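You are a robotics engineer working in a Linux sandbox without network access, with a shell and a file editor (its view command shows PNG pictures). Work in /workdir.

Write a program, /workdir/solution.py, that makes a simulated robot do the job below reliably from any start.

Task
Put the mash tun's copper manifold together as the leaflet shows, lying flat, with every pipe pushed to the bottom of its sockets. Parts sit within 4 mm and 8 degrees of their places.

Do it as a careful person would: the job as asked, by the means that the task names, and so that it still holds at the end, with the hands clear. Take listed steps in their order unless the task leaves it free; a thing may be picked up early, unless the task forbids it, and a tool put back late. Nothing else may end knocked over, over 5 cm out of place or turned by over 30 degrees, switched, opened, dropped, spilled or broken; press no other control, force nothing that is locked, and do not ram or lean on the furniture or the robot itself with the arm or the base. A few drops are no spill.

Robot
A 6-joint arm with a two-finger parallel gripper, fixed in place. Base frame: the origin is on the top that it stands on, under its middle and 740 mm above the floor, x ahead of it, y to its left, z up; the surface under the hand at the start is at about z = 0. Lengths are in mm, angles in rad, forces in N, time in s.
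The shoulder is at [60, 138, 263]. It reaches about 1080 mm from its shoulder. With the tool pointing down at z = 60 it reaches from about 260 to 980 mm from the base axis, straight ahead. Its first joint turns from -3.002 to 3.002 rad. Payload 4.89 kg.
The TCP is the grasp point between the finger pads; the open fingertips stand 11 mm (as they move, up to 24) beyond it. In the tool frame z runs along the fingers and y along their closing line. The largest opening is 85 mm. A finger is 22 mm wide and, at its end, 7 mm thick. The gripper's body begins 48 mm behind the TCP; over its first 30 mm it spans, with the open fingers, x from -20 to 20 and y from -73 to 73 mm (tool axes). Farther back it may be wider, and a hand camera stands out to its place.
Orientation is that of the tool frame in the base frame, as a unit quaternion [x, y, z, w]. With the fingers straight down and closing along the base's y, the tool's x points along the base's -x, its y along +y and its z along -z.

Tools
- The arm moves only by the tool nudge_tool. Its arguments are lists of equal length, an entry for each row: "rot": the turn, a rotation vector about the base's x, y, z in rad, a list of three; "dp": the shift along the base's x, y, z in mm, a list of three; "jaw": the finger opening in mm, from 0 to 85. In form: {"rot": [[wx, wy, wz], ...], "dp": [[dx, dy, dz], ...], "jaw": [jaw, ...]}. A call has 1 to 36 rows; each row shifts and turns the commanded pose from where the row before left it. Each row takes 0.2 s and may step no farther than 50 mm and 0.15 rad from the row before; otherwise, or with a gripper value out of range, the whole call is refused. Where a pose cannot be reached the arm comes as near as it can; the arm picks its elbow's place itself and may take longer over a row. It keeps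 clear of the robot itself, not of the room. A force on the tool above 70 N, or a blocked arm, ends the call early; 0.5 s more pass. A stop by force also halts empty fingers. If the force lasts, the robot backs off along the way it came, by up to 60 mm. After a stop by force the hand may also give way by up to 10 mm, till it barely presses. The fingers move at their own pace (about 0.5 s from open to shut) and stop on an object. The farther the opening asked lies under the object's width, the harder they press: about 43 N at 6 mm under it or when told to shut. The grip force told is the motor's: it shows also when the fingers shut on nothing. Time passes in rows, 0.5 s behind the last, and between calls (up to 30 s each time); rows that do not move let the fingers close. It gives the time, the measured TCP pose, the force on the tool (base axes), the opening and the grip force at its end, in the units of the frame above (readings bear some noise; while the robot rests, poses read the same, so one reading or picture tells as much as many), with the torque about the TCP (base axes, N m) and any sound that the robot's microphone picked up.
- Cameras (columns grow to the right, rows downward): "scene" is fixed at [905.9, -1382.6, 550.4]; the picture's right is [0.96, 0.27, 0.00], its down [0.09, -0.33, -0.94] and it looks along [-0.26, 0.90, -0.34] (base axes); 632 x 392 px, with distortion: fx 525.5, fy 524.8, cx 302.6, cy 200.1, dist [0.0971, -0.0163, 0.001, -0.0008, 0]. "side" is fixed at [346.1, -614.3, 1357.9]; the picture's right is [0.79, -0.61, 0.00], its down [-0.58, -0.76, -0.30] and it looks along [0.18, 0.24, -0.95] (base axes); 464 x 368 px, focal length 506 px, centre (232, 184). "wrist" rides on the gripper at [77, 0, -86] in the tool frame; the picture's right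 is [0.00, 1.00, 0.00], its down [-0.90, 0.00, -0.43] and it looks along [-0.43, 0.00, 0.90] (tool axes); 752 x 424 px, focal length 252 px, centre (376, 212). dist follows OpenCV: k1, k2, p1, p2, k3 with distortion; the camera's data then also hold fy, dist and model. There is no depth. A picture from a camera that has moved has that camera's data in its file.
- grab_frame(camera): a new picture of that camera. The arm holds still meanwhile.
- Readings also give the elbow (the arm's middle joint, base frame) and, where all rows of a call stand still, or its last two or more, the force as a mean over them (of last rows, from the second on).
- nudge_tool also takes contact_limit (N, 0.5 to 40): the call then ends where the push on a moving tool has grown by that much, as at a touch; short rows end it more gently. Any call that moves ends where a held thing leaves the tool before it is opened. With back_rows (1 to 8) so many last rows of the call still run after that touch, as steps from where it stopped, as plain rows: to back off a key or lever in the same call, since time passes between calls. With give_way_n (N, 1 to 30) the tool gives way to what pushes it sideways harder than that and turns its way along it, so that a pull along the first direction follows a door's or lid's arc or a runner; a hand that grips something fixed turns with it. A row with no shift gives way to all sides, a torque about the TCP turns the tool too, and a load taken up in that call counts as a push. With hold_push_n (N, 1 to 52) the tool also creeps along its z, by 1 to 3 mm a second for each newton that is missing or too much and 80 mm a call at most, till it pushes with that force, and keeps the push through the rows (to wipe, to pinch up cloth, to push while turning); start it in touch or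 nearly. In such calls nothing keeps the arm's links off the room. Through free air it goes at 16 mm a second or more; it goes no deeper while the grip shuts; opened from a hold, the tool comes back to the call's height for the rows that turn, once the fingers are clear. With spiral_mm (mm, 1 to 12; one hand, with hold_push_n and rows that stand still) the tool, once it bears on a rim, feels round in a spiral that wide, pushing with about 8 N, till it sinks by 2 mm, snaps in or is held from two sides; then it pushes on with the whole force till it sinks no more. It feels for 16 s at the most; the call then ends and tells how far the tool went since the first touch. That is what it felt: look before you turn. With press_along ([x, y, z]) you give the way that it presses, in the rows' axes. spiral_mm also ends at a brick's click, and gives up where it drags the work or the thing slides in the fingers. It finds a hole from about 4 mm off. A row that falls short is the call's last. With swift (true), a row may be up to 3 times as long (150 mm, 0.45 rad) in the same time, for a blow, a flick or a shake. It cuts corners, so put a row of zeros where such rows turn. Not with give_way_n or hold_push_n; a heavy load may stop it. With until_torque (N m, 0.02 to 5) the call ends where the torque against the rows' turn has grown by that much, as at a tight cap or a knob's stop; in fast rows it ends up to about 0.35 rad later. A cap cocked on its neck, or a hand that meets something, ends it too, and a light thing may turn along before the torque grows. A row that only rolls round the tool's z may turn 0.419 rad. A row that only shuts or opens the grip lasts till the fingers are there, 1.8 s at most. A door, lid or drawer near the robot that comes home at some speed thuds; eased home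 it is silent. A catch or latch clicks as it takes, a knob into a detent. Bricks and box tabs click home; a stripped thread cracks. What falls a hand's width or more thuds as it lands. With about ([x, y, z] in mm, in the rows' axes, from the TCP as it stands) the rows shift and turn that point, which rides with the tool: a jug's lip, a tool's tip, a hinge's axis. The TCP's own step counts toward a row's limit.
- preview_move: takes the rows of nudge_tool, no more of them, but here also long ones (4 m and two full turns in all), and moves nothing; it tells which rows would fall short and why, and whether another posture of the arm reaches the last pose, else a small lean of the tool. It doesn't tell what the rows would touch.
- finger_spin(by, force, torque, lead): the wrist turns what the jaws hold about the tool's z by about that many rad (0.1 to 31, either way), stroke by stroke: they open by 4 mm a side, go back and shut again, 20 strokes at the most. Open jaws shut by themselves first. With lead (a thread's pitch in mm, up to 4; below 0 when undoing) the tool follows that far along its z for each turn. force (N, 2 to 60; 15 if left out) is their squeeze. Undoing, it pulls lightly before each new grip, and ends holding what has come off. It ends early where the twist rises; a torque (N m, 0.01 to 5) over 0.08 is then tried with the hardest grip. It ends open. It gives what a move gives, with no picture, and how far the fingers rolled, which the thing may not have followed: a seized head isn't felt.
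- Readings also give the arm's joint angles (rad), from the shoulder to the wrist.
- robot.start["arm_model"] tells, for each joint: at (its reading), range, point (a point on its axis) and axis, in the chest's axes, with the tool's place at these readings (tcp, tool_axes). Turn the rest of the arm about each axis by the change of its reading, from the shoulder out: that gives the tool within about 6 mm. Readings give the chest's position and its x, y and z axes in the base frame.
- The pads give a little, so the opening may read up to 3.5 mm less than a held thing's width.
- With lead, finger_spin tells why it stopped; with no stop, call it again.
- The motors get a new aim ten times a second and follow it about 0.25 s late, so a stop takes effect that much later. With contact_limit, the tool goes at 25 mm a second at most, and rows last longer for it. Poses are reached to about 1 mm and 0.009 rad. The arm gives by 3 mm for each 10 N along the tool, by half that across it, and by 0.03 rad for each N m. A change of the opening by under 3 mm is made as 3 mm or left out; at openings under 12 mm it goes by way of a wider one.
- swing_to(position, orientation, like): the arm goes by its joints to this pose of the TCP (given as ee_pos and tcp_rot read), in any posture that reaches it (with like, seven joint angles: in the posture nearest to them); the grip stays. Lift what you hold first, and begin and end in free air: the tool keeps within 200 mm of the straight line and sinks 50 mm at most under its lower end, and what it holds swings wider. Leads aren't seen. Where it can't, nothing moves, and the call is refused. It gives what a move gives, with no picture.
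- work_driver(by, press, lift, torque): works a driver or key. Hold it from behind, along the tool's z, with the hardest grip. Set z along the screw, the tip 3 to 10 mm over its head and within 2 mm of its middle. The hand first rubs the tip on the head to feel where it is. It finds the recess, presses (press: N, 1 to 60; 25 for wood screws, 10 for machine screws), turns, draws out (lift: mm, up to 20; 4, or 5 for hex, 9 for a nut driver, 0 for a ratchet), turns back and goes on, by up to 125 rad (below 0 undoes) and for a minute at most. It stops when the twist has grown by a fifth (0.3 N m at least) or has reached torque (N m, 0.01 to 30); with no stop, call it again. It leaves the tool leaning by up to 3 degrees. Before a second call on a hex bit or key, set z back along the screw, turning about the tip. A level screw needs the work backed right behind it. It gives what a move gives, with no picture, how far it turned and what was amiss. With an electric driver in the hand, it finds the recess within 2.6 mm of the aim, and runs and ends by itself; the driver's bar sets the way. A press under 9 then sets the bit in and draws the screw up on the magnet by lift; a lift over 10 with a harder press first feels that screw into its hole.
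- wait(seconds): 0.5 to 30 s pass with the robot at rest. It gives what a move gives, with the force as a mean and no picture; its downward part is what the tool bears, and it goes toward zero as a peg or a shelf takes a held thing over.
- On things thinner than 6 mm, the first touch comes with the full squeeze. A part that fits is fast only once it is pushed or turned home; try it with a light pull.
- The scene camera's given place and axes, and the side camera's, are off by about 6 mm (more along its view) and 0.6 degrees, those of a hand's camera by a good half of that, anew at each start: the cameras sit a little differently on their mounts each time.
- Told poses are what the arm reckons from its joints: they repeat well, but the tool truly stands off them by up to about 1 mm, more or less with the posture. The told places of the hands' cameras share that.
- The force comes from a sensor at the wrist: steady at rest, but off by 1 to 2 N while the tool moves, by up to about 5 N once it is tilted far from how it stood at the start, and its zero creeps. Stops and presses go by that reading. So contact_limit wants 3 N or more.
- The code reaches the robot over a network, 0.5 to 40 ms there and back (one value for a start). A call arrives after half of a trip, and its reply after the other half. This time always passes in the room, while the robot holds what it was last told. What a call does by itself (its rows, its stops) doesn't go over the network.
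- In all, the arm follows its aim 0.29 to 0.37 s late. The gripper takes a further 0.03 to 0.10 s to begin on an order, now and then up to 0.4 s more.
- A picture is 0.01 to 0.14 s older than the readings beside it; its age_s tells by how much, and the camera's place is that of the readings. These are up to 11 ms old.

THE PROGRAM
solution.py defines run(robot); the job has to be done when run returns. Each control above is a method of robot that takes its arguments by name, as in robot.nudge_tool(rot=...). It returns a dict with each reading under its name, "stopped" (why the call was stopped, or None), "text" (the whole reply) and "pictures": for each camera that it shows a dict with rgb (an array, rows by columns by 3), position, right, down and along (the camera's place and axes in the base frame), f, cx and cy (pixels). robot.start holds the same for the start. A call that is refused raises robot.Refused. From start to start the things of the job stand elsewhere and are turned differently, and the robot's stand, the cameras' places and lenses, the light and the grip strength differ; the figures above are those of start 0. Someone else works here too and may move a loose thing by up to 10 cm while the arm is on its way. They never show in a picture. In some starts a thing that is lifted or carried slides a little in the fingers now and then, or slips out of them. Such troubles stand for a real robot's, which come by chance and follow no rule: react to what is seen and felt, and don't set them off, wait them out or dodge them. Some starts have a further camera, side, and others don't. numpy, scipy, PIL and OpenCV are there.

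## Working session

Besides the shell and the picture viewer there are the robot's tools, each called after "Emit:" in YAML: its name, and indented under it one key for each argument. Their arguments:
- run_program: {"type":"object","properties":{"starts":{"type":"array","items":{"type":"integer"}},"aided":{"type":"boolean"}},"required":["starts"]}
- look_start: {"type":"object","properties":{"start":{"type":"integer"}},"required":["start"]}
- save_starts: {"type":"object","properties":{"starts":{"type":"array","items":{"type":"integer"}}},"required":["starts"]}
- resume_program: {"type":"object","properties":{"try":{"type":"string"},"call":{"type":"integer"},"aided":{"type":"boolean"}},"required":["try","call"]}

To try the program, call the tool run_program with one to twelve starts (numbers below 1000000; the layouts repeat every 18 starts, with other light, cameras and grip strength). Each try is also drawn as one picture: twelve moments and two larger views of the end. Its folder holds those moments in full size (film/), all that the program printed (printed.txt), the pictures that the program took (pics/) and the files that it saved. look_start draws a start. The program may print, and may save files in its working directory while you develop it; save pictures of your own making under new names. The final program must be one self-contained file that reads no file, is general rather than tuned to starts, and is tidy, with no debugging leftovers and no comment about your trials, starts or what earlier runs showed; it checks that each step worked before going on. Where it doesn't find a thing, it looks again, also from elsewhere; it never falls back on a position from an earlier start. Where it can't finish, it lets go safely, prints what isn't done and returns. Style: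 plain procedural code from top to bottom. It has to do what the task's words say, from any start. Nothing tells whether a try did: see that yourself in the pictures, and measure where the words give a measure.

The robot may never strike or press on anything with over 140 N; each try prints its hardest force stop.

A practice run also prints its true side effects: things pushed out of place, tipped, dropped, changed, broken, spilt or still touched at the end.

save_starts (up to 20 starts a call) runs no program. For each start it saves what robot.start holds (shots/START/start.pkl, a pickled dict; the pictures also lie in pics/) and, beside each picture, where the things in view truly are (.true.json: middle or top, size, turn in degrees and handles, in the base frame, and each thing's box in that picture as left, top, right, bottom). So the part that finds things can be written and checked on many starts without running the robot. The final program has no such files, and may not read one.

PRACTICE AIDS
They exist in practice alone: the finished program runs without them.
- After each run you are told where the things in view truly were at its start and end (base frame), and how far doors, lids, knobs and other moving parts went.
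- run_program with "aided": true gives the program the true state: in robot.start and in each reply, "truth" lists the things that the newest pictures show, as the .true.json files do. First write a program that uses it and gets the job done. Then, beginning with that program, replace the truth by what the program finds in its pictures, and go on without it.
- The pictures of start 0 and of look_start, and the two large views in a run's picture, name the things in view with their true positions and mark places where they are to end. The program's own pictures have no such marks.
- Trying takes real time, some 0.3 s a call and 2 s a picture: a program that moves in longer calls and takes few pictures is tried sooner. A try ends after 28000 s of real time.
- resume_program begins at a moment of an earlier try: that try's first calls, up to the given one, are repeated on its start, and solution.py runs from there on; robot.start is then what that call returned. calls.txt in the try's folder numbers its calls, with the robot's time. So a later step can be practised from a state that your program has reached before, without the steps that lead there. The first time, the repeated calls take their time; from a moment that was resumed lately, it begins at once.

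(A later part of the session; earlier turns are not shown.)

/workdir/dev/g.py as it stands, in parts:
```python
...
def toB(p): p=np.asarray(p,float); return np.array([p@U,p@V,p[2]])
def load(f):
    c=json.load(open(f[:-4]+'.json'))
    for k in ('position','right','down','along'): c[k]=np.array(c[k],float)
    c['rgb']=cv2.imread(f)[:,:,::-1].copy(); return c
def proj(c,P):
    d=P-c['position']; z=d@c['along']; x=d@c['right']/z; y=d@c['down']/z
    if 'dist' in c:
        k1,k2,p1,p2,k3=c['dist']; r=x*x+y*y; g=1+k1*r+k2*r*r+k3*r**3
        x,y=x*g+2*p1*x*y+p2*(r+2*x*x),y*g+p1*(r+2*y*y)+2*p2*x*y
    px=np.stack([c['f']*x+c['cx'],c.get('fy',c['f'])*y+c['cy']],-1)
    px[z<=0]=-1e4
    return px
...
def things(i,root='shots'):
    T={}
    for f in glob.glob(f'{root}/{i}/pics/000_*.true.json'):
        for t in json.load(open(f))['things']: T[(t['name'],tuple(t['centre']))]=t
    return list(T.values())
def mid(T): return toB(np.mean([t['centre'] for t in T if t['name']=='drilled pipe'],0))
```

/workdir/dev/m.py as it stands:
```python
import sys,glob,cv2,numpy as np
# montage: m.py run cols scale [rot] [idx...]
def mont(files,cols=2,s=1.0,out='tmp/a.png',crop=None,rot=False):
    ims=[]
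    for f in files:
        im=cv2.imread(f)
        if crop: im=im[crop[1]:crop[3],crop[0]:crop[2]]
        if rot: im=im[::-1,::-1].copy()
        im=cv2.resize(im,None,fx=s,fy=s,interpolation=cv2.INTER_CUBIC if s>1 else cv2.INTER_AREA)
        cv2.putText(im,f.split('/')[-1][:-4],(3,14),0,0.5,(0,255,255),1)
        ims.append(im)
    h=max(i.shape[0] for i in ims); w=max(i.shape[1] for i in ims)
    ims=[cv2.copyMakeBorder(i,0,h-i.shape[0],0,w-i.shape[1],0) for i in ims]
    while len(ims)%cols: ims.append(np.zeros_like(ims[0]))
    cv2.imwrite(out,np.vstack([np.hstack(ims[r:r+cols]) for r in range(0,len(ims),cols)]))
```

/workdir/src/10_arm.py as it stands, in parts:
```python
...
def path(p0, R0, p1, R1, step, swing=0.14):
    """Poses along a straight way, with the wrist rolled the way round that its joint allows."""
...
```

```bash
cd /workdir; cat dev/collect.py; cat dev/base.py; ls runs; ls runs/011_start1 runs/011_start1/pics; cat shots/0/pics/000_scene.true.json | head -c 5000
```

```text
import pickle
U=level(-np.pi/4); V=level(np.pi/4)
CAM=np.array([77,0,-86.])
def run(robot):
    st.robot=robot; st.reply=robot.start; st.p,st.R=tool_pose(); st.jaw=85.
    read_arm(robot.start['arm_model']); print(st.arm)
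    T=robot.start['truth']; m=flat(np.mean([t['centre'] for t in T if t['name']=='drilled pipe'],0))
    out=[]
    def shot(tag):
        r=robot.grab_frame(camera='wrist'); q=posture(*tool_pose())
        print(tag,st.reply['time'],np.round(tool_pose()[0]-st.p,1),st.reply['stopped'],'%.3f %.3f spare %.0f'%(q.base,q.roll,q.spare),st.reply['joint angles'])
        out.append(dict(tag=tag,pic=r['pictures']['wrist'],pose=tool_pose(),truth=r['truth'],jaw=st.reply['grip_width']))
    def cam(u,v,z,h,lean=np.zeros(3)):
        R=hand(h,lean); return m+U*u+V*v+Z*z-R@CAM,R
    move((np.array([430,0,380.]),hand(0))); shot('out')
    hv=np.pi/4
    for k,a in enumerate([(0,-110,200,hv),(-70,-35,200,hv-np.pi/2),(0,0,300,hv-np.pi),(40,-120,190,hv+0.9)]):
        move(cam(*a)); shot('cal')
    move(cam(220,-200,380,hv)); shot('sur')
    move(cam(330,-60,400,hv)); shot('sur')
    move(cam(430,-130,400,-0.2,level(-0.2-np.pi/2)*0.2)); shot('sur')
    for t in T:
        c=np.array(t['centre'])
        if t['name'] in ('four-way tee','elbow','hose tail') and np.hypot(*c[:2])<900 and (c-m)@V<40 and (c-m)@U<420:
            move((flat(c)+Z*140+V*10,hand(hv))); shot('close')
    move((m+U*406+V*30+Z*150,hand(hv-np.pi/2))); shot('close')
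    pickle.dump(dict(shots=out,truth=T,start={k:v for k,v in robot.start.items() if k!='pictures'}),open('set.pkl','wb'))
import numpy as np, cv2
from scipy.spatial.transform import Rotation as Rot
np.set_printoptions(precision=2,suppress=True,linewidth=200)
class S: pass
Z=np.array([0,0,1.0])
def unit(v):
    v=np.asarray(v,float); return v/np.linalg.norm(v)
def frame(z,x):
    z=unit(z); x=np.asarray(x,float); x=unit(x-z*(x@z)); return np.column_stack([x,np.cross(z,x),z])
def rv(v): return Rot.from_rotvec(v).as_matrix()
def hd(a): return np.array([np.cos(a),np.sin(a),0.])
def ang(v): return np.arctan2(v[1],v[0])
def down(a): return frame(-Z,-hd(a))
def init(robot):
    S.robot=robot; S.r=robot.start
    S.p=np.array(S.r['ee_pos'],float); S.R=Rot.from_quat(S.r['tcp_rot']).as_matrix(); S.jaw=85 if S.r['finger_force']<5 else 0
def meas():
    return np.array(S.r['ee_pos'],float), Rot.from_quat(S.r['tcp_rot']).as_matrix()
def show(tag=''):
    r=S.r; p,R=meas()
    print(tag,'t',r['time'],'p',toB(p),'err',np.round(toB(p-S.p),1),np.round(toB(Rot.from_matrix(R@S.R.T).as_rotvec())*57.3,1),'F',toB(np.array(r['contact_force'])),'T',toB(np.array(r['torque'])),'w',r['grip_width'],r['finger_force'],'stop',r['stopped'])
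    ex=[l for l in r['text'].split('\n') if l.split(':')[0] not in ('time','ee_pos','tcp_rot','contact_force','torque','grip_width','finger_force','joint angles','elbow','chest position','chest axes','truth',"joints allow a turn about the tool's z of")]
    if ex: print('    ',' | '.join(ex)[:600])
def wrap(a): return (a+np.pi)%(2*np.pi)-np.pi
def go(p=None,R=None,jaw=None,step=40,astep=0.14,hold=0,**kw):
    p=S.p if p is None else np.asarray(p,float); R=S.R if R is None else R
    if jaw is not None: S.jaw=jaw
    d=p-S.p; w=Rot.from_matrix(R@S.R.T).as_rotvec()
    th=np.linalg.norm(w)
    if th>1 and abs(w[2])>0.95*th:
        q=S.r['joint angles']; q6=q[6]-w[2]+wrap(ang(p)-ang(S.p))
        if abs(q6)>3.0: w=w*(1-2*np.pi/th)
    n=int(max(1,np.ceil(np.linalg.norm(d)/step),np.ceil(np.linalg.norm(w)/astep)))
    rows=[((w/n).tolist(),(d/n).tolist())]*n+[([0,0,0],[0,0,0])]*hold
    for k in range(0,len(rows),36):
        rr=rows[k:k+36]
        S.r=S.robot.nudge_tool(rot=[a for a,b in rr],dp=[b for a,b in rr],jaw=[S.jaw]*len(rr),**kw)
        if S.r['stopped']: break
    S.p=p.copy(); S.R=R.copy()
    if S.r['stopped'] or kw: S.p=meas()[0]
    return S.r
U=unit([1,-1,0]); V=unit([1,1,0])
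def B(u,v,z): return U*u+V*v+Z*z
def toB(p): return np.array([p@U,p@V,p[2]])
def truth(names=None,cam='side'):
    r=S.robot.grab_frame(camera=cam)
    T=r['truth']; T=T['things'] if isinstance(T,dict) else T
    if names:
        print('   TRUE',' ; '.join('%s %s y%d t%d'%(t['name'][:6],np.round(toB(np.array(t['centre'])),0),t['yaw'],t['tilt']) for t in T if t['name'] in names))
    return T
def fine(p,R=None,n=3):
    p=np.array(p,float)
    go(p,R,step=20)
    for i in range(n):
        e=p-meas()[0]
        if np.linalg.norm(e)<0.25: break
        go(S.p+e)
def thing(name,near=None):
    T=[t for t in S.r['truth'] if t['name']==name]
    if near is not None: T.sort(key=lambda t:np.linalg.norm(np.array(t['centre'])-near))
    return T[0]
def fmt(t): return '%s %s y%d t%d'%(t['name'][:6],np.round(toB(np.array(t['centre'])),1),t['yaw'],t['tilt'])
002_start0
003_start0
004_start0
005_start0
006_start0
007_start0
008_start0
009_start0
010_start0
011_start1
011_start11
011_start13
011_start16
011_start4
011_start9
runs/011_start1:
calls.txt
film
film.png
pics
printed.txt
set.pkl
solution.py

runs/011_start1/pics:
000_scene.json
000_scene.png
000_side.json
000_side.png
000_wrist.json
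000_wrist.png
002_wrist.json
002_wrist.png
004_wrist.json
004_wrist.png
007_wrist.json
007_wrist.png
009_wrist.json
009_wrist.png
012_wrist.json
012_wrist.png
014_wrist.json
014_wrist.png
016_wrist.json
016_wrist.png
019_wrist.json
019_wrist.png
021_wrist.json
021_wrist.png
023_wrist.json
023_wrist.png
026_wrist.json
026_wrist.png
{"time_s": 0.0, "things": [{"name": "four-way tee", "centre": [677.0, -368.0, 22.0], "size": [60.0, 43.0, 43.0], "yaw": -180.0, "tilt": 0, "foot_top_z": [0.0, 43.0], "box": [315, 255, 344, 278]}, {"name": "drilled pipe", "centre": [450.0, -37.0, 17.0], "size": [22.0, 22.0, 160.0], "yaw": -45.0, "tilt": 90, "foot_top_z": [5.0, 29.0], "box": [253, 197, 306, 214]}, {"name": "stop end", "centre": [364.0, -123.0, 19.0], "size": [26.0, 26.0, 20.0], "yaw": -45.0, "tilt": 90, "foot_top_z": [6.0, 32.0], "box": [236, 207, 246, 217]}, {"name": "drilled pipe", "centre": [485.0, -72.0, 17.0], "size": [22.0, 22.0, 160.0], "yaw": -45.0, "tilt": 90, "foot_top_z": [5.0, 29.0], "box": [260, 203, 315, 220]}, {"name": "stop end", "centre": [400.0, -159.0, 19.0], "size": [26.0, 26.0, 20.0], "yaw": -45.0, "tilt": 90, "foot_top_z": [6.0, 32.0], "box": [243, 213, 254, 223]}, {"name": "drilled pipe", "centre": [521.0, -108.0, 17.0], "size": [22.0, 22.0, 160.0], "yaw": -45.0, "tilt": 90, "foot_top_z": [5.0, 29.0], "box": [268, 207, 324, 226]}, {"name": "stop end", "centre": [435.0, -194.0, 19.0], "size": [26.0, 26.0, 20.0], "yaw": -45.0, "tilt": 90, "foot_top_z": [6.0, 32.0], "box": [250, 219, 261, 230]}, {"name": "short pipe", "centre": [781.0, -350.0, 17.0], "size": [22.0, 22.0, 60.0], "yaw": 45.0, "tilt": 90, "foot_top_z": [5.0, 29.0], "box": [367, 259, 392, 279]}, {"name": "elbow", "centre": [558.0, -347.0, 13.0], "size": [43.0, 43.0, 26.0], "yaw": -70.0, "tilt": 0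, "foot_top_z": [0.0, 26.0], "box": [273, 250, 292, 266]}, {"name": "short pipe", "centre": [816.0, -315.0, 17.0], "size": [22.0, 22.0, 60.0], "yaw": 45.0, "tilt": 90, "foot_top_z": [5.0, 29.0], "box": [385, 254, 410, 274]}, {"name": "elbow", "centre": [711.0, -476.0, 13.0], "size": [43.0, 43.0, 26.0], "yaw": 51.0, "tilt": 0, "foot_top_z": [0.0, 26.0], "box": [323, 283, 345, 306]}, {"name": "riser pipe", "centre": [881.0, -380.0, 59.0], "size": [22.0, 22.0, 105.0], "yaw": -45.0, "tilt": 0, "foot_top_z": [6.0, 111.0], "box": [420, 238, 435, 281]}, {"name": "hose tail", "centre": [945.0, -312.0, 26.0], "size": [26.0, 26.0, 52.0], "yaw": 83.0, "tilt": 0, "foot_top_z": [0.0, 52.0], "box": [451, 255, 465, 281]}, {"name": "fluted roller", "centre": [344.0, 145.0, 23.0], "size": [34.0, 34.0, 126.0], "yaw": -135.0, "tilt": 90, "foot_top_z": [5.0, 41.0], "box": [257, 173, 276, 188]}, {"name": "grist tray", "centre": [309.0, -9.0, 20.0], "size": [59.0, 115.0, 40.0], "yaw": -45.0, "tilt": 0, "foot_top_z": [0.0, 40.0], "box": [219, 185, 259, 207]}, {"name": "crank", "centre": [241.0, 63.0, 11.0], "size": [82.0, 22.0, 63.0], "yaw": 45.0, "tilt": 90, "foot_top_z": [0.0, 22.0], "box": [211, 184, 239, 194]}]}
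```

View /workdir/start0/pics/000_scene.png

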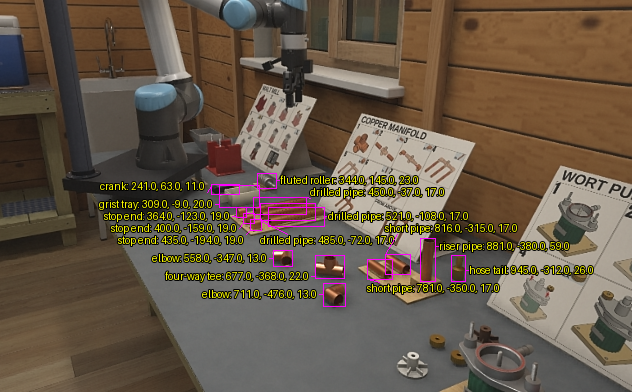

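```bash
cd /workdir; python3 -c "
import sys; sys.path.insert(0,'dev')
from m import *
f=sorted(glob.glob('runs/011_start1/pics/0*_wrist.png'))
print(f)
mont(f[1:9],2,1.0,'tmp/a.png')
mont(f[9:],2,1.0,'tmp/b.png')
"; cat runs/011_start1/printed.txt | cut -c1-200
```

```text
['runs/011_start1/pics/000_wrist.png', 'runs/011_start1/pics/002_wrist.png', 'runs/011_start1/pics/004_wrist.png', 'runs/011_start1/pics/007_wrist.png', 'runs/011_start1/pics/009_wrist.png', 'runs/011_start1/pics/012_wrist.png', 'runs/011_start1/pics/014_wrist.png', 'runs/011_start1/pics/016_wrist.png', 'runs/011_start1/pics/019_wrist.png', 'runs/011_start1/pics/021_wrist.png', 'runs/011_start1/pics/023_wrist.png', 'runs/011_start1/pics/026_wrist.png']
namespace(shoulder=np.float64(22.19343999999998), height=np.float64(263.1), upper=np.float64(425.0628784232286), fore=np.float64(391.97394854329724), tool=np.float64(241.96710000000002), aside=np.floa
out 2.5 [-0.4  0.1 -0.2] None -0.453 -0.453 spare 145 [-0.367, -0.349, 0.0, 2.023, 1.676, 1.576, -0.368]
cal 4.5 [ 0.4 -0.8  0.8] None -0.538 -1.320 spare 257 [-0.483, 0.302, 0.0, 2.19, 2.491, 1.567, -1.267]
cal 7.6 [0.3 0.  0.1] None -0.541 0.243 spare 261 [-0.487, 0.311, 0.0, 2.176, 2.491, 1.574, 0.298]
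cal 10.7 [ 0.3 -0.7 -0.2] None -0.624 1.736 spare 233 [-0.576, 0.054, 0.0, 2.15, 2.208, 1.571, 1.784]
cal 17.1 [-0.3 -0.9 -0.4] None -0.607 -2.298 spare 217 [-0.557, 0.26, 0.0, 2.302, 2.562, 1.573, -2.248]
sur 19.2 [-0.5 -0.7 -0.7] None -0.744 -1.534 spare 202 [-0.719, 0.386, 0.0, 1.497, 1.881, 1.569, -1.51]
sur 20.8 [-0.5 -0.1 -0.9] None -0.576 -1.368 spare 49 [-0.546, 0.764, 0.0, 0.841, 1.604, 1.571, -1.339]
sur 23.1 [0. 0. 0.] None -0.715 -0.646 spare -19 [-0.696, 1.203, 0.0, 0.019, 1.377, 1.491, -0.628]
close 25.9 [-0.5 -0.2 -0.1] None -0.633 -1.419 spare 304 [-0.597, 0.457, 0.0, 1.848, 2.307, 1.573, -1.384]
close 27.4 [-0.2 -0.5 -0.7] None -0.794 -1.580 spare 245 [-0.773, 0.574, 0.0, 1.649, 2.224, 1.571, -1.559]
close 30.4 [-0.5 -0.4 -1.2] None -0.579 0.209 spare 19 [-0.552, 1.091, 0.0, 0.654, 1.738, 1.573, 0.234]
```

View /workdir/tmp/a.png

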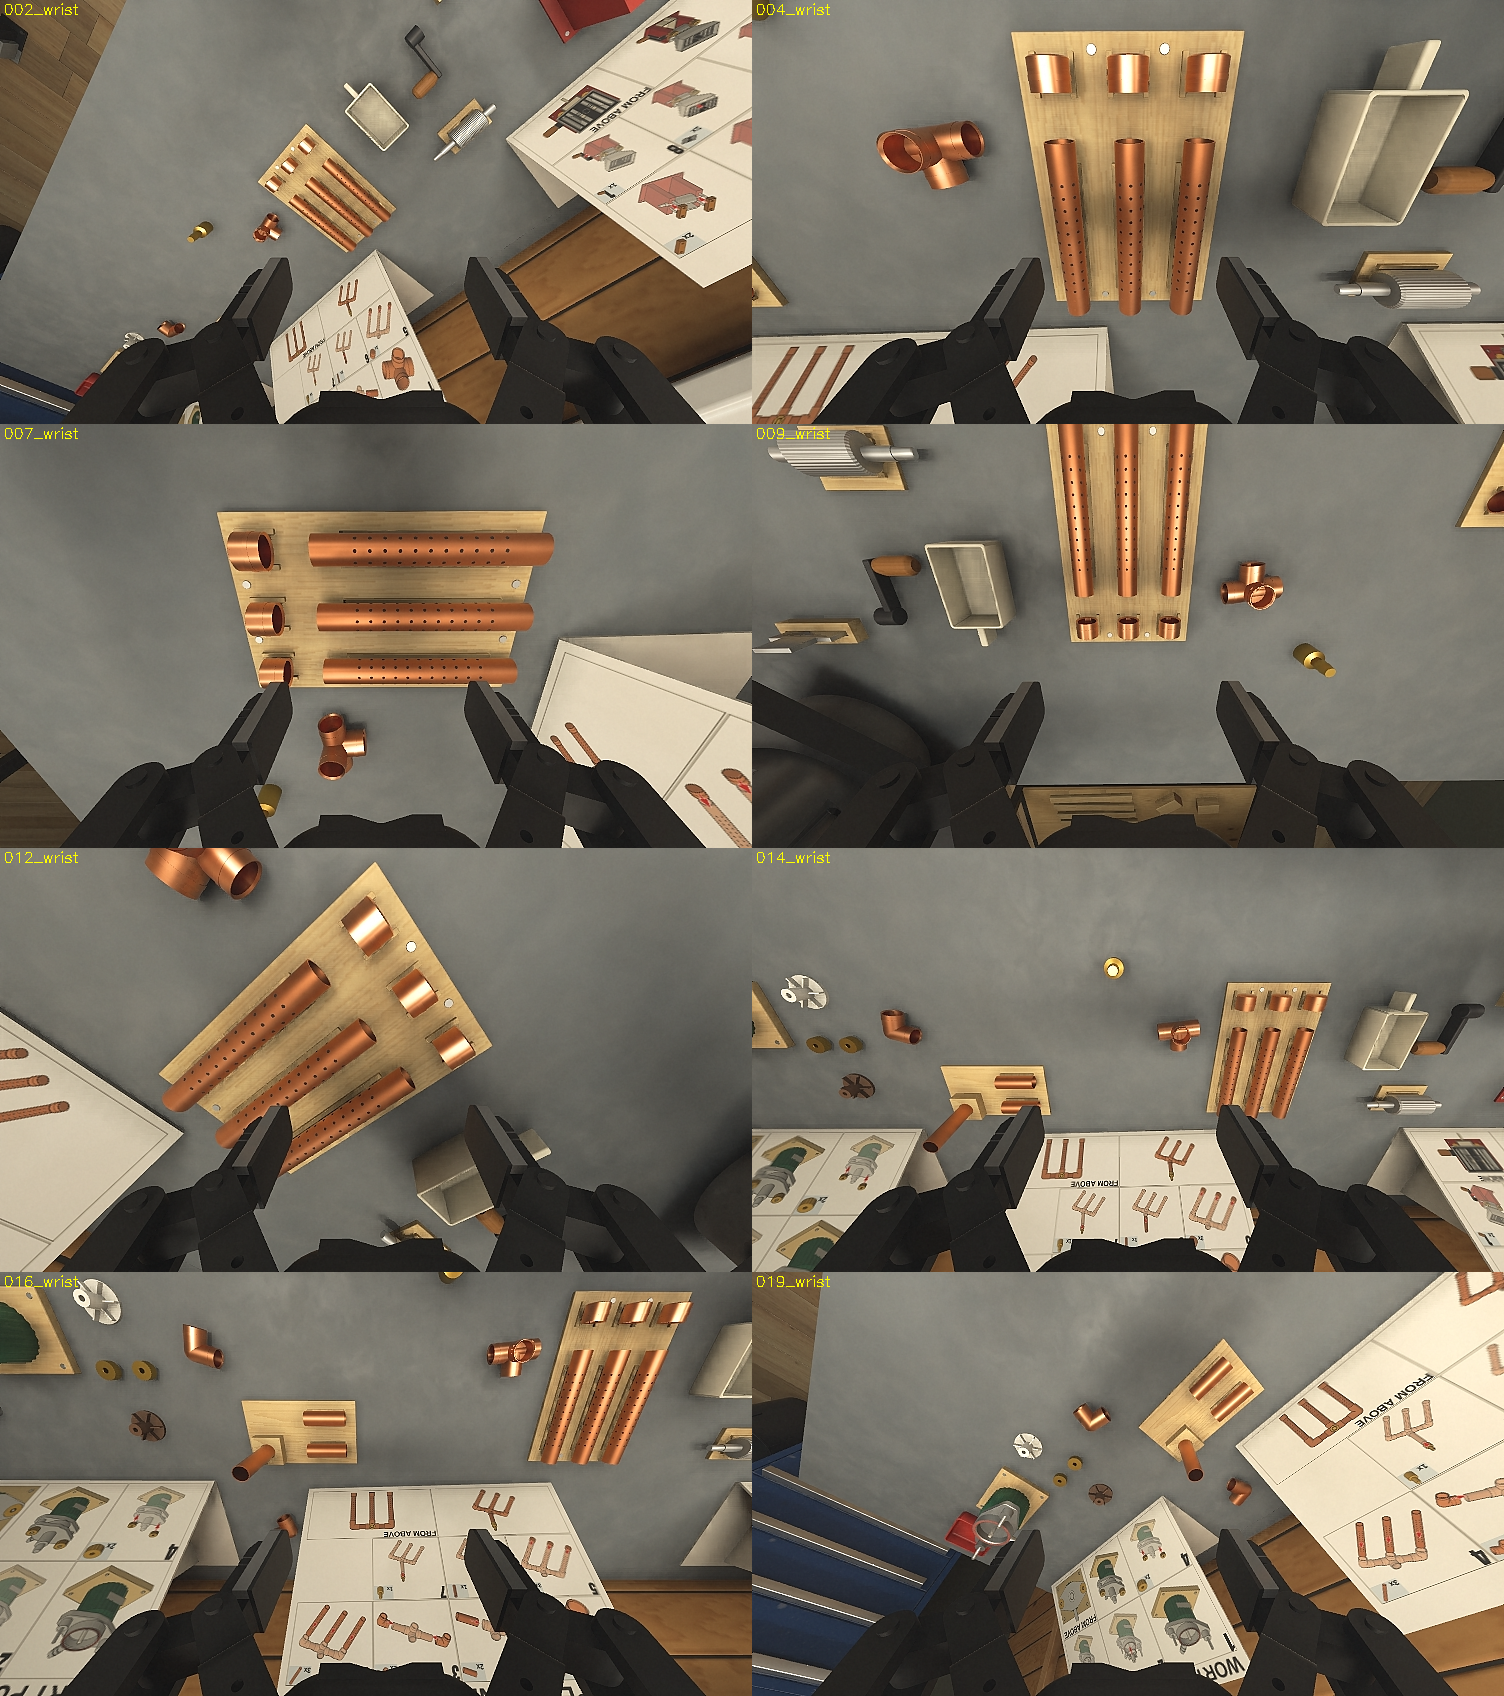

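View /workdir/tmp/b.png

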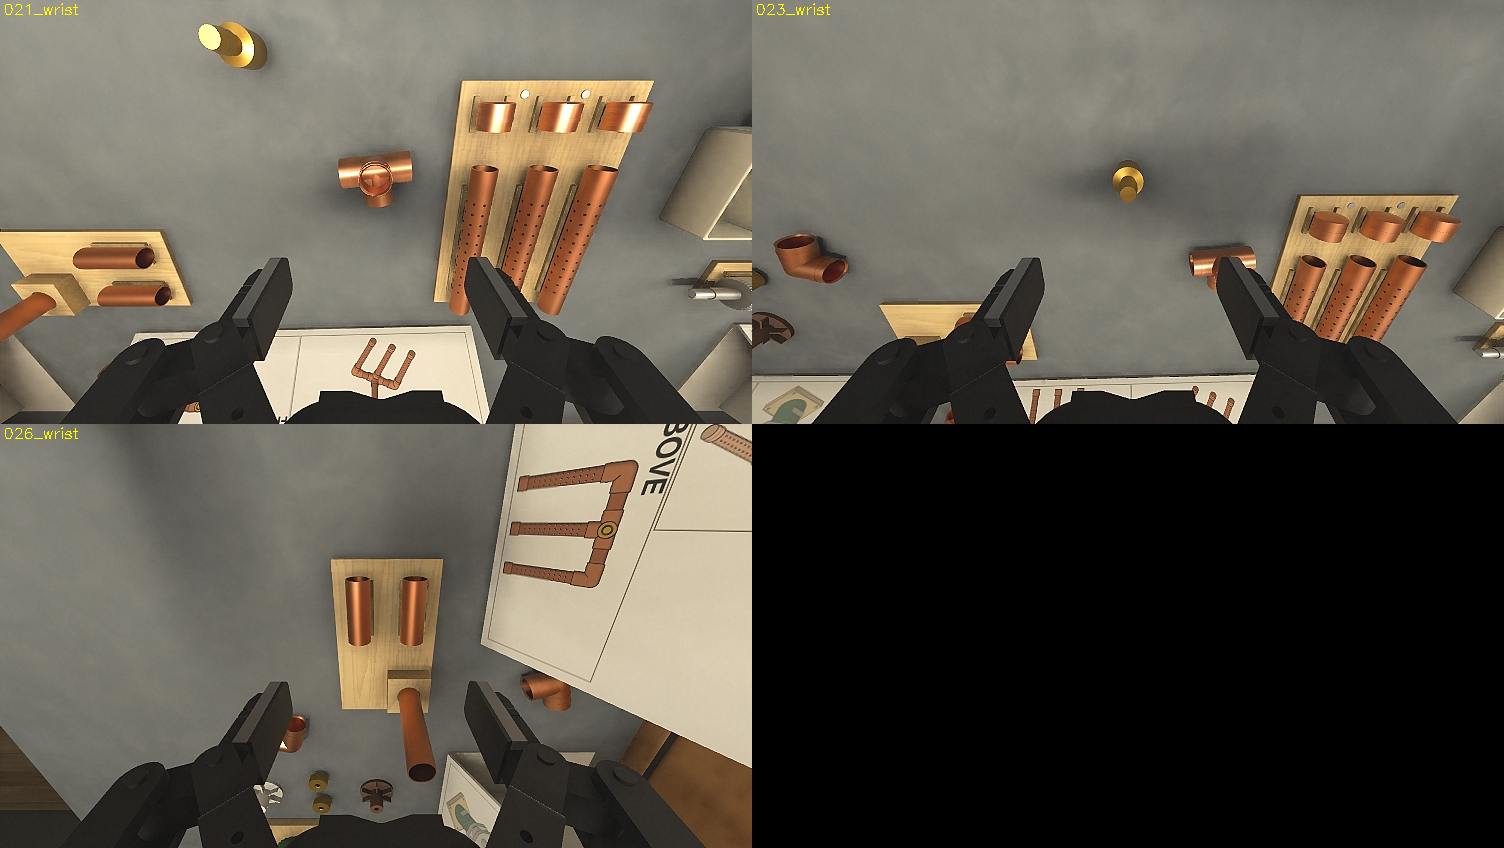

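```bash
cd /workdir; cat > tmp/v1.py <<'E'
import sys; sys.path.insert(0,'dev')
from g import *
rows=[]
for s in (1,4,9,11,13,16):
    D=pickle.load(open(f'runs/011_start{s}/set.pkl','rb'))
    ims=[]
    cl=[x for x in D['shots'] if x['tag']=='close']
    print(s,[ (x['tag'],x['pic'].get('age_s')) for x in D['shots']][:3], list(cl[0]['pic'].keys()))
    for name in ('four-way tee','elbow','hose tail','stop end','short pipe','riser pipe'):
        best=None
        for x in D['shots']:
            c=dict(x['pic']); 
            for k in ('position','right','down','along'): c[k]=np.array(c[k],float)
            for t in x['truth']:
                if t['name']!=name: continue
                P=np.array([t['centre']],float); px=proj(c,P)[0]; d=np.linalg.norm(P-c['position'])
                if 40<px[0]<712 and 40<px[1]<270 and (best is None or d<best[0]): best=(d,px,c)
        if best is None: ims.append(np.zeros((240,240,3),np.uint8)); continue
        d,px,c=best; x0,y0=px.astype(int)-40
        ims.append(cv2.resize(c['rgb'][y0:y0+80,x0:x0+80,::-1],None,fx=3,fy=3,interpolation=cv2.INTER_NEAREST))
    rows.append(np.hstack(ims))
cv2.imwrite('tmp/a.png',np.vstack(rows))
E
python3 tmp/v1.py
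```

```text
1 [('out', 0.049), ('cal', 0.024), ('cal', 0.034)] ['position', 'right', 'down', 'along', 'f', 'cx', 'cy', 'age_s', 'rgb']
4 [('out', 0.1), ('cal', 0.117), ('cal', 0.117)] ['position', 'right', 'down', 'along', 'f', 'cx', 'cy', 'age_s', 'rgb']
9 [('out', 0.104), ('cal', 0.108), ('cal', 0.108)] ['position', 'right', 'down', 'along', 'f', 'cx', 'cy', 'age_s', 'rgb']
11 [('out', 0.117), ('cal', 0.115), ('cal', 0.116)] ['position', 'right', 'down', 'along', 'f', 'cx', 'cy', 'age_s', 'rgb']
13 [('out', 0.04), ('cal', 0.025), ('cal', 0.04)] ['position', 'right', 'down', 'along', 'f', 'cx', 'cy', 'age_s', 'rgb']
16 [('out', 0.027), ('cal', 0.02), ('cal', 0.022)] ['position', 'right', 'down', 'along', 'f', 'cx', 'cy', 'age_s', 'rgb']
```

View /workdir/tmp/a.png

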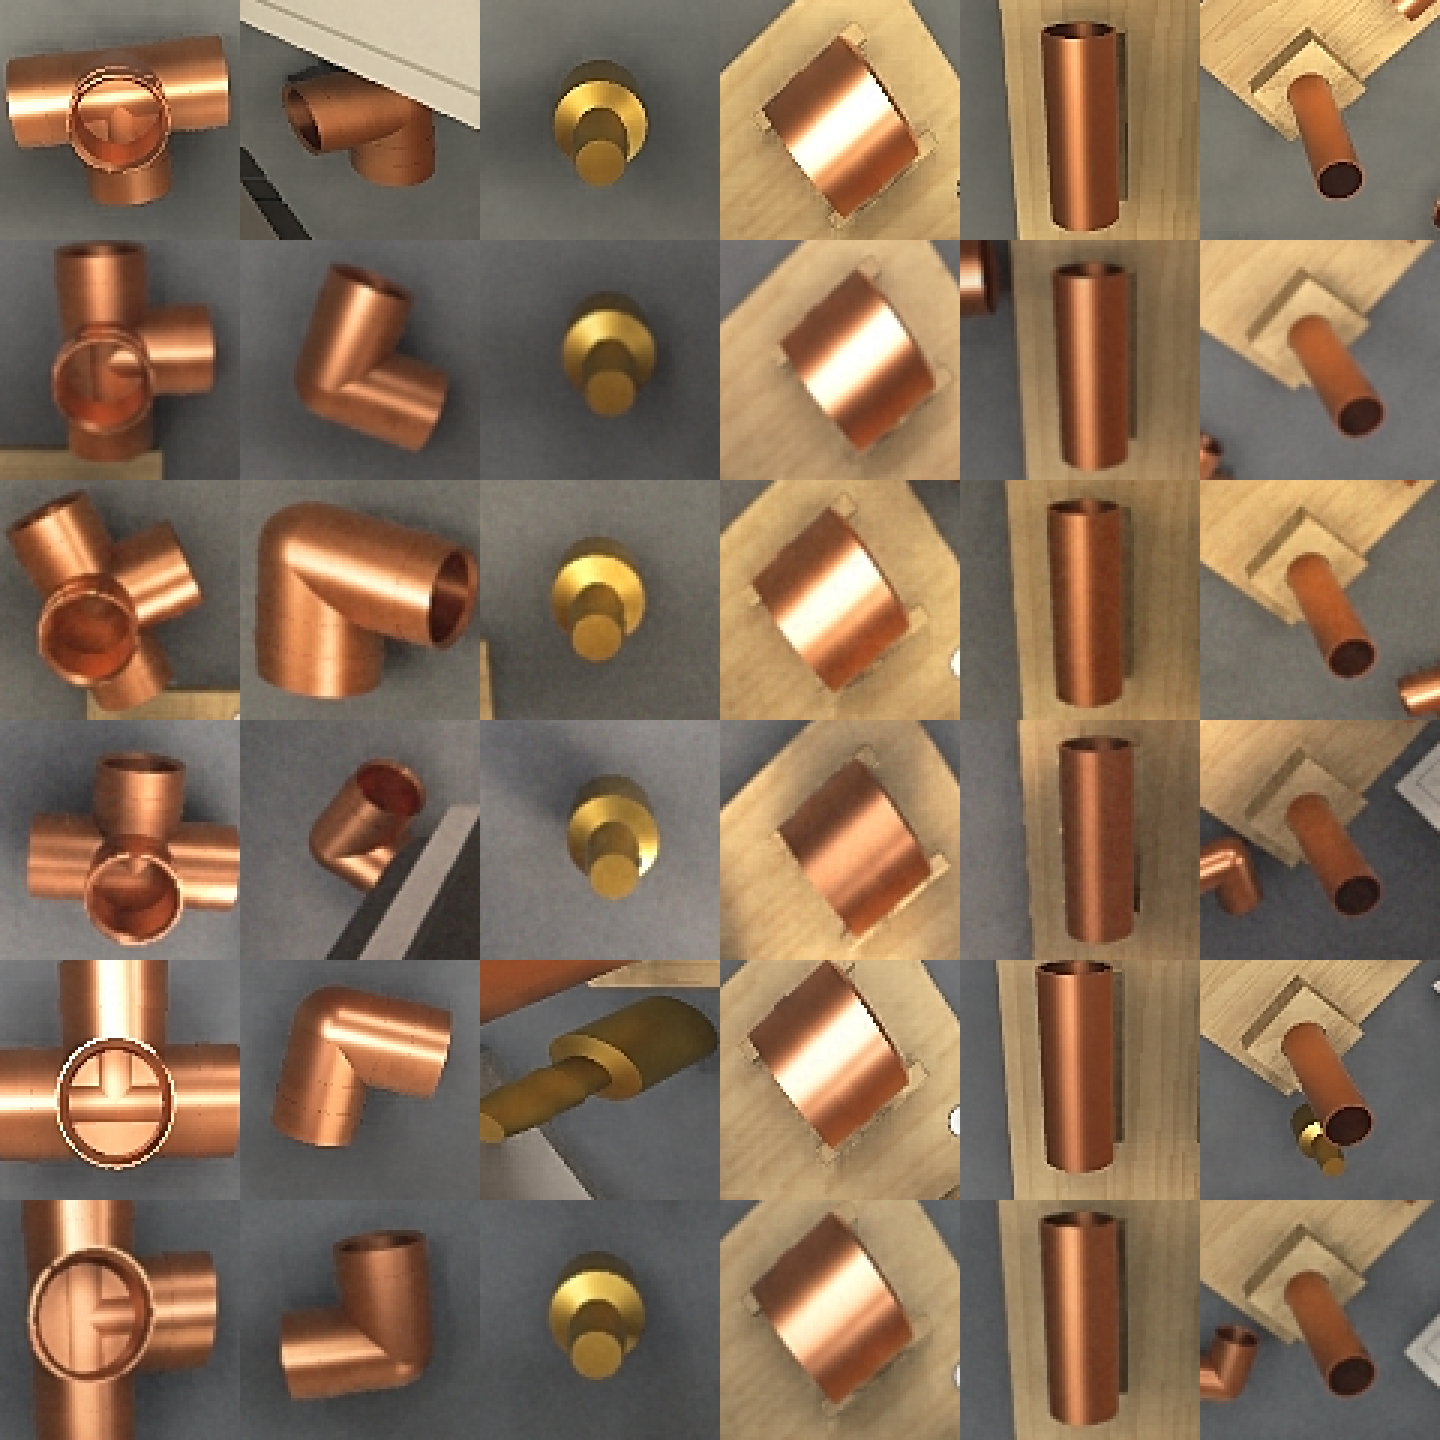

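```bash
cd /workdir; cat > tmp/v2.py <<'E'
import pickle,numpy as np
np.set_printoptions(precision=3,suppress=True,linewidth=200)
for s in (0,1,5):
    S=pickle.load(open(f'shots/{s}/start.pkl','rb'))
    m=S['arm_model']
    print(s,S['ee_pos'],S['joint angles'],S['chest position'],S['chest axes'])
    for k in m: print(' ',k,m[k] if k not in('point','axis') else np.array(m[k]).tolist())
import sys; sys.path.insert(0,'dev')
from g import *
for i in range(18):
    T=things(i); m=mid(T)
    print(i,m[:2].round(), ' '.join('%s(%d,%d r%d y%d)'%(t['name'][:3],*(toB(t['centre'])-m)[:2],np.hypot(*t['centre'][:2]),t['yaw']+45) for t in T if t['name'] in('four-way tee','elbow','hose tail')))
E
python3 tmp/v2.py
```

```text
0 [442.9, 134.7, 289.5] [0.002, -0.188, 0.0, 2.149, 1.962, 1.571, 0.002] [-0.0, 0.1, 263.0] [[1.0, 0.0002, 0.0], [-0.0002, 1.0, 0.0], [0.0, 0.0, 1.0]]
  at [0.00192, -0.18797, 0.0, 2.1492, 1.96105, 1.57097, 0.00244]
  range [[-2.96706, 2.96706], [-1.65806, 1.95477], [0.0, 0.0], [0.03491, 2.86234], [-1.15192, 4.76475], [-2.96706, 2.96706], [-3.05433, 3.05433]]
  point [[60.0, 0.0, 0.0], [59.7, 138.0, 0.0], [59.7, 138.0, 0.0], [-19.4, 6.9, 417.6], [343.1, 7.5, 268.4], [342.9, 134.5, 268.4], [442.8, 134.7, 168.3]]
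  axis [[0.0, 0.0, 1.0], [-0.0018, 1.0, 0.0], [0.0, 0.0, 0.0], [-0.0018, 1.0, 0.0], [0.0018, -1.0, 0.0], [-1.0, -0.0018, 0.0002], [-0.0002, -0.0002, -1.0]]
  slides [False, False, False, False, False, False, False]
  tcp [442.8, 134.7, 26.3]
  tool_axes [[-1.0, 0.0005, 0.0002], [0.0005, 1.0, -0.0002], [-0.0002, -0.0002, -1.0]]
1 [351.1, -369.3, 305.5] [-1.192, -0.037, 0.0, 1.972, 1.937, 1.571, -1.194] [0.0, -0.2, 263.1] [[1.0, 0.0002, 0.0], [-0.0002, 1.0, 0.0], [0.0, 0.0, 1.0]]
  at [-1.19206, -0.03648, 0.0, 1.97309, 1.93732, 1.57132, -1.19311]
  range [[-2.96706, 2.96706], [-1.65806, 1.95477], [0.0, 0.0], [0.03491, 2.86234], [-1.15192, 4.76475], [-2.96706, 2.96706], [-3.05433, 3.05433]]
  point [[60.0, 0.0, 0.0], [188.2, 51.0, 0.0], [188.2, 51.0, 0.0], [60.8, 17.0, 424.8], [196.1, -323.1, 284.5], [314.1, -276.2, 284.5], [351.1, -369.2, 184.6]]
  axis [[0.0, 0.0, 1.0], [0.9291, 0.3697, 0.0], [0.0, 0.0, 0.0], [0.9291, 0.3697, 0.0], [-0.9291, -0.3697, 0.0], [-0.3697, 0.9291, -0.0006], [-0.0002, -0.0008, -1.0]]
  slides [False, False, False, False, False, False, False]
  tcp [351.0, -369.3, 42.6]
  tool_axes [[-1.0, -0.0009, 0.0002], [-0.0009, 1.0, -0.0008], [-0.0002, -0.0008, -1.0]]
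5 [316.1, -440.1, 336.7] [-1.311, 0.035, 0.0, 1.817, 1.852, 1.571, -1.311] [0.1, 0.1, 263.1] [[1.0, 0.0002, 0.0], [-0.0002, 1.0, 0.0], [0.0, 0.0, 1.0]]
  at [-1.31022, 0.03508, 0.0, 1.81724, 1.85162, 1.57045, -1.31057]
  range [[-2.96706, 2.96706], [-1.65806, 1.95477], [0.0, 0.0], [0.03491, 2.86234], [-1.15192, 4.76475], [-2.96706, 2.96706], [-3.05433, 3.05433]]
  point [[60.0, 0.0, 0.0], [193.3, 35.5, 0.0], [193.3, 35.5, 0.0], [70.6, -12.6, 424.8], [167.6, -376.4, 315.9], [290.3, -343.7, 315.9], [316.1, -440.3, 215.8]]
  axis [[0.0, 0.0, 1.0], [0.9663, 0.2576, 0.0], [0.0, 0.0, 0.0], [0.9663, 0.2576, 0.0], [-0.9663, -0.2576, 0.0], [-0.2576, 0.9663, 0.0006], [0.0001, 0.0007, -1.0]]
  slides [False, False, False, False, False, False, False]
  tcp [316.1, -440.2, 73.8]
  tool_axes [[-1.0, -0.0002, -0.0001], [-0.0002, 1.0, 0.0007], [0.0001, 0.0007, -1.0]]
0 [394. 292.] fou(344,-73 r770 y-135) elb(245,-142 r657 y-25) elb(445,-125 r855 y96) hos(494,155 r995 y128)
1 [444. 342.] fou(141,-69 r646 y187) elb(497,213 r1093 y19) elb(564,-80 r1041 y-105) hos(238,-167 r704 y35)
2 [294. 342.] fou(478,-168 r792 y90) elb(132,-14 r537 y154) elb(304,-42 r669 y174) hos(568,-8 r924 y-68)
3 [394. 292.] fou(174,-31 r626 y18) elb(473,-158 r877 y108) elb(268,-81 r695 y141) hos(452,-80 r872 y-108)
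4 [344. 292.] fou(369,-47 r754 y-87) elb(216,-113 r588 y-111) elb(603,75 r1016 y191) hos(366,-159 r722 y118)
5 [394. 342.] fou(194,-265 r593 y-5) elb(562,58 r1037 y86) elb(139,-98 r586 y91) hos(332,-119 r759 y203)
6 [394. 342.] fou(309,29 r795 y10) elb(110,-61 r577 y10) elb(483,-103 r909 y182) hos(280,-146 r703 y99)
7 [444. 342.] fou(30,-208 r492 y-101) elb(596,8 r1098 y-39) elb(266,2 r789 y-15) hos(486,-126 r955 y-33)
8 [294. 342.] fou(146,-75 r514 y-121) elb(280,13 r676 y27) elb(246,-62 r608 y-77) hos(445,-41 r798 y162)
9 [444. 292.] fou(65,-182 r521 y-64) elb(510,193 r1070 y59) elb(118,-75 r603 y161) hos(325,-31 r813 y72)
10 [444. 292.] fou(415,-53 r892 y58) elb(221,-120 r687 y97) elb(597,4 r1082 y51) hos(362,-145 r819 y81)
11 [344. 342.] fou(122,-186 r491 y-4) elb(497,-107 r873 y137) elb(556,51 r982 y59) hos(255,-159 r626 y-132)
12 [394. 342.] fou(339,-187 r749 y20) elb(160,24 r664 y184) elb(585,-47 r1022 y93) hos(566,-200 r971 y131)
13 [444. 292.] fou(211,-42 r701 y1) elb(343,-164 r797 y-62) elb(209,29 r728 y166) hos(534,113 r1059 y-57)
14 [444. 292.] fou(232,-11 r732 y84) elb(300,-116 r765 y121) elb(183,-198 r634 y16) hos(344,-45 r826 y104)
15 [444. 292.] fou(146,28 r671 y187) elb(584,-80 r1050 y-129) elb(246,60 r775 y150) hos(223,-30 r716 y-78)
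16 [444. 292.] fou(129,-53 r621 y-86) elb(252,-82 r727 y7) elb(564,57 r1068 y-63) hos(155,17 r674 y34)
17 [394. 342.] fou(295,63 r799 y36) elb(486,185 r1026 y108) elb(255,-229 r659 y52) hos(341,-59 r788 y200)
```

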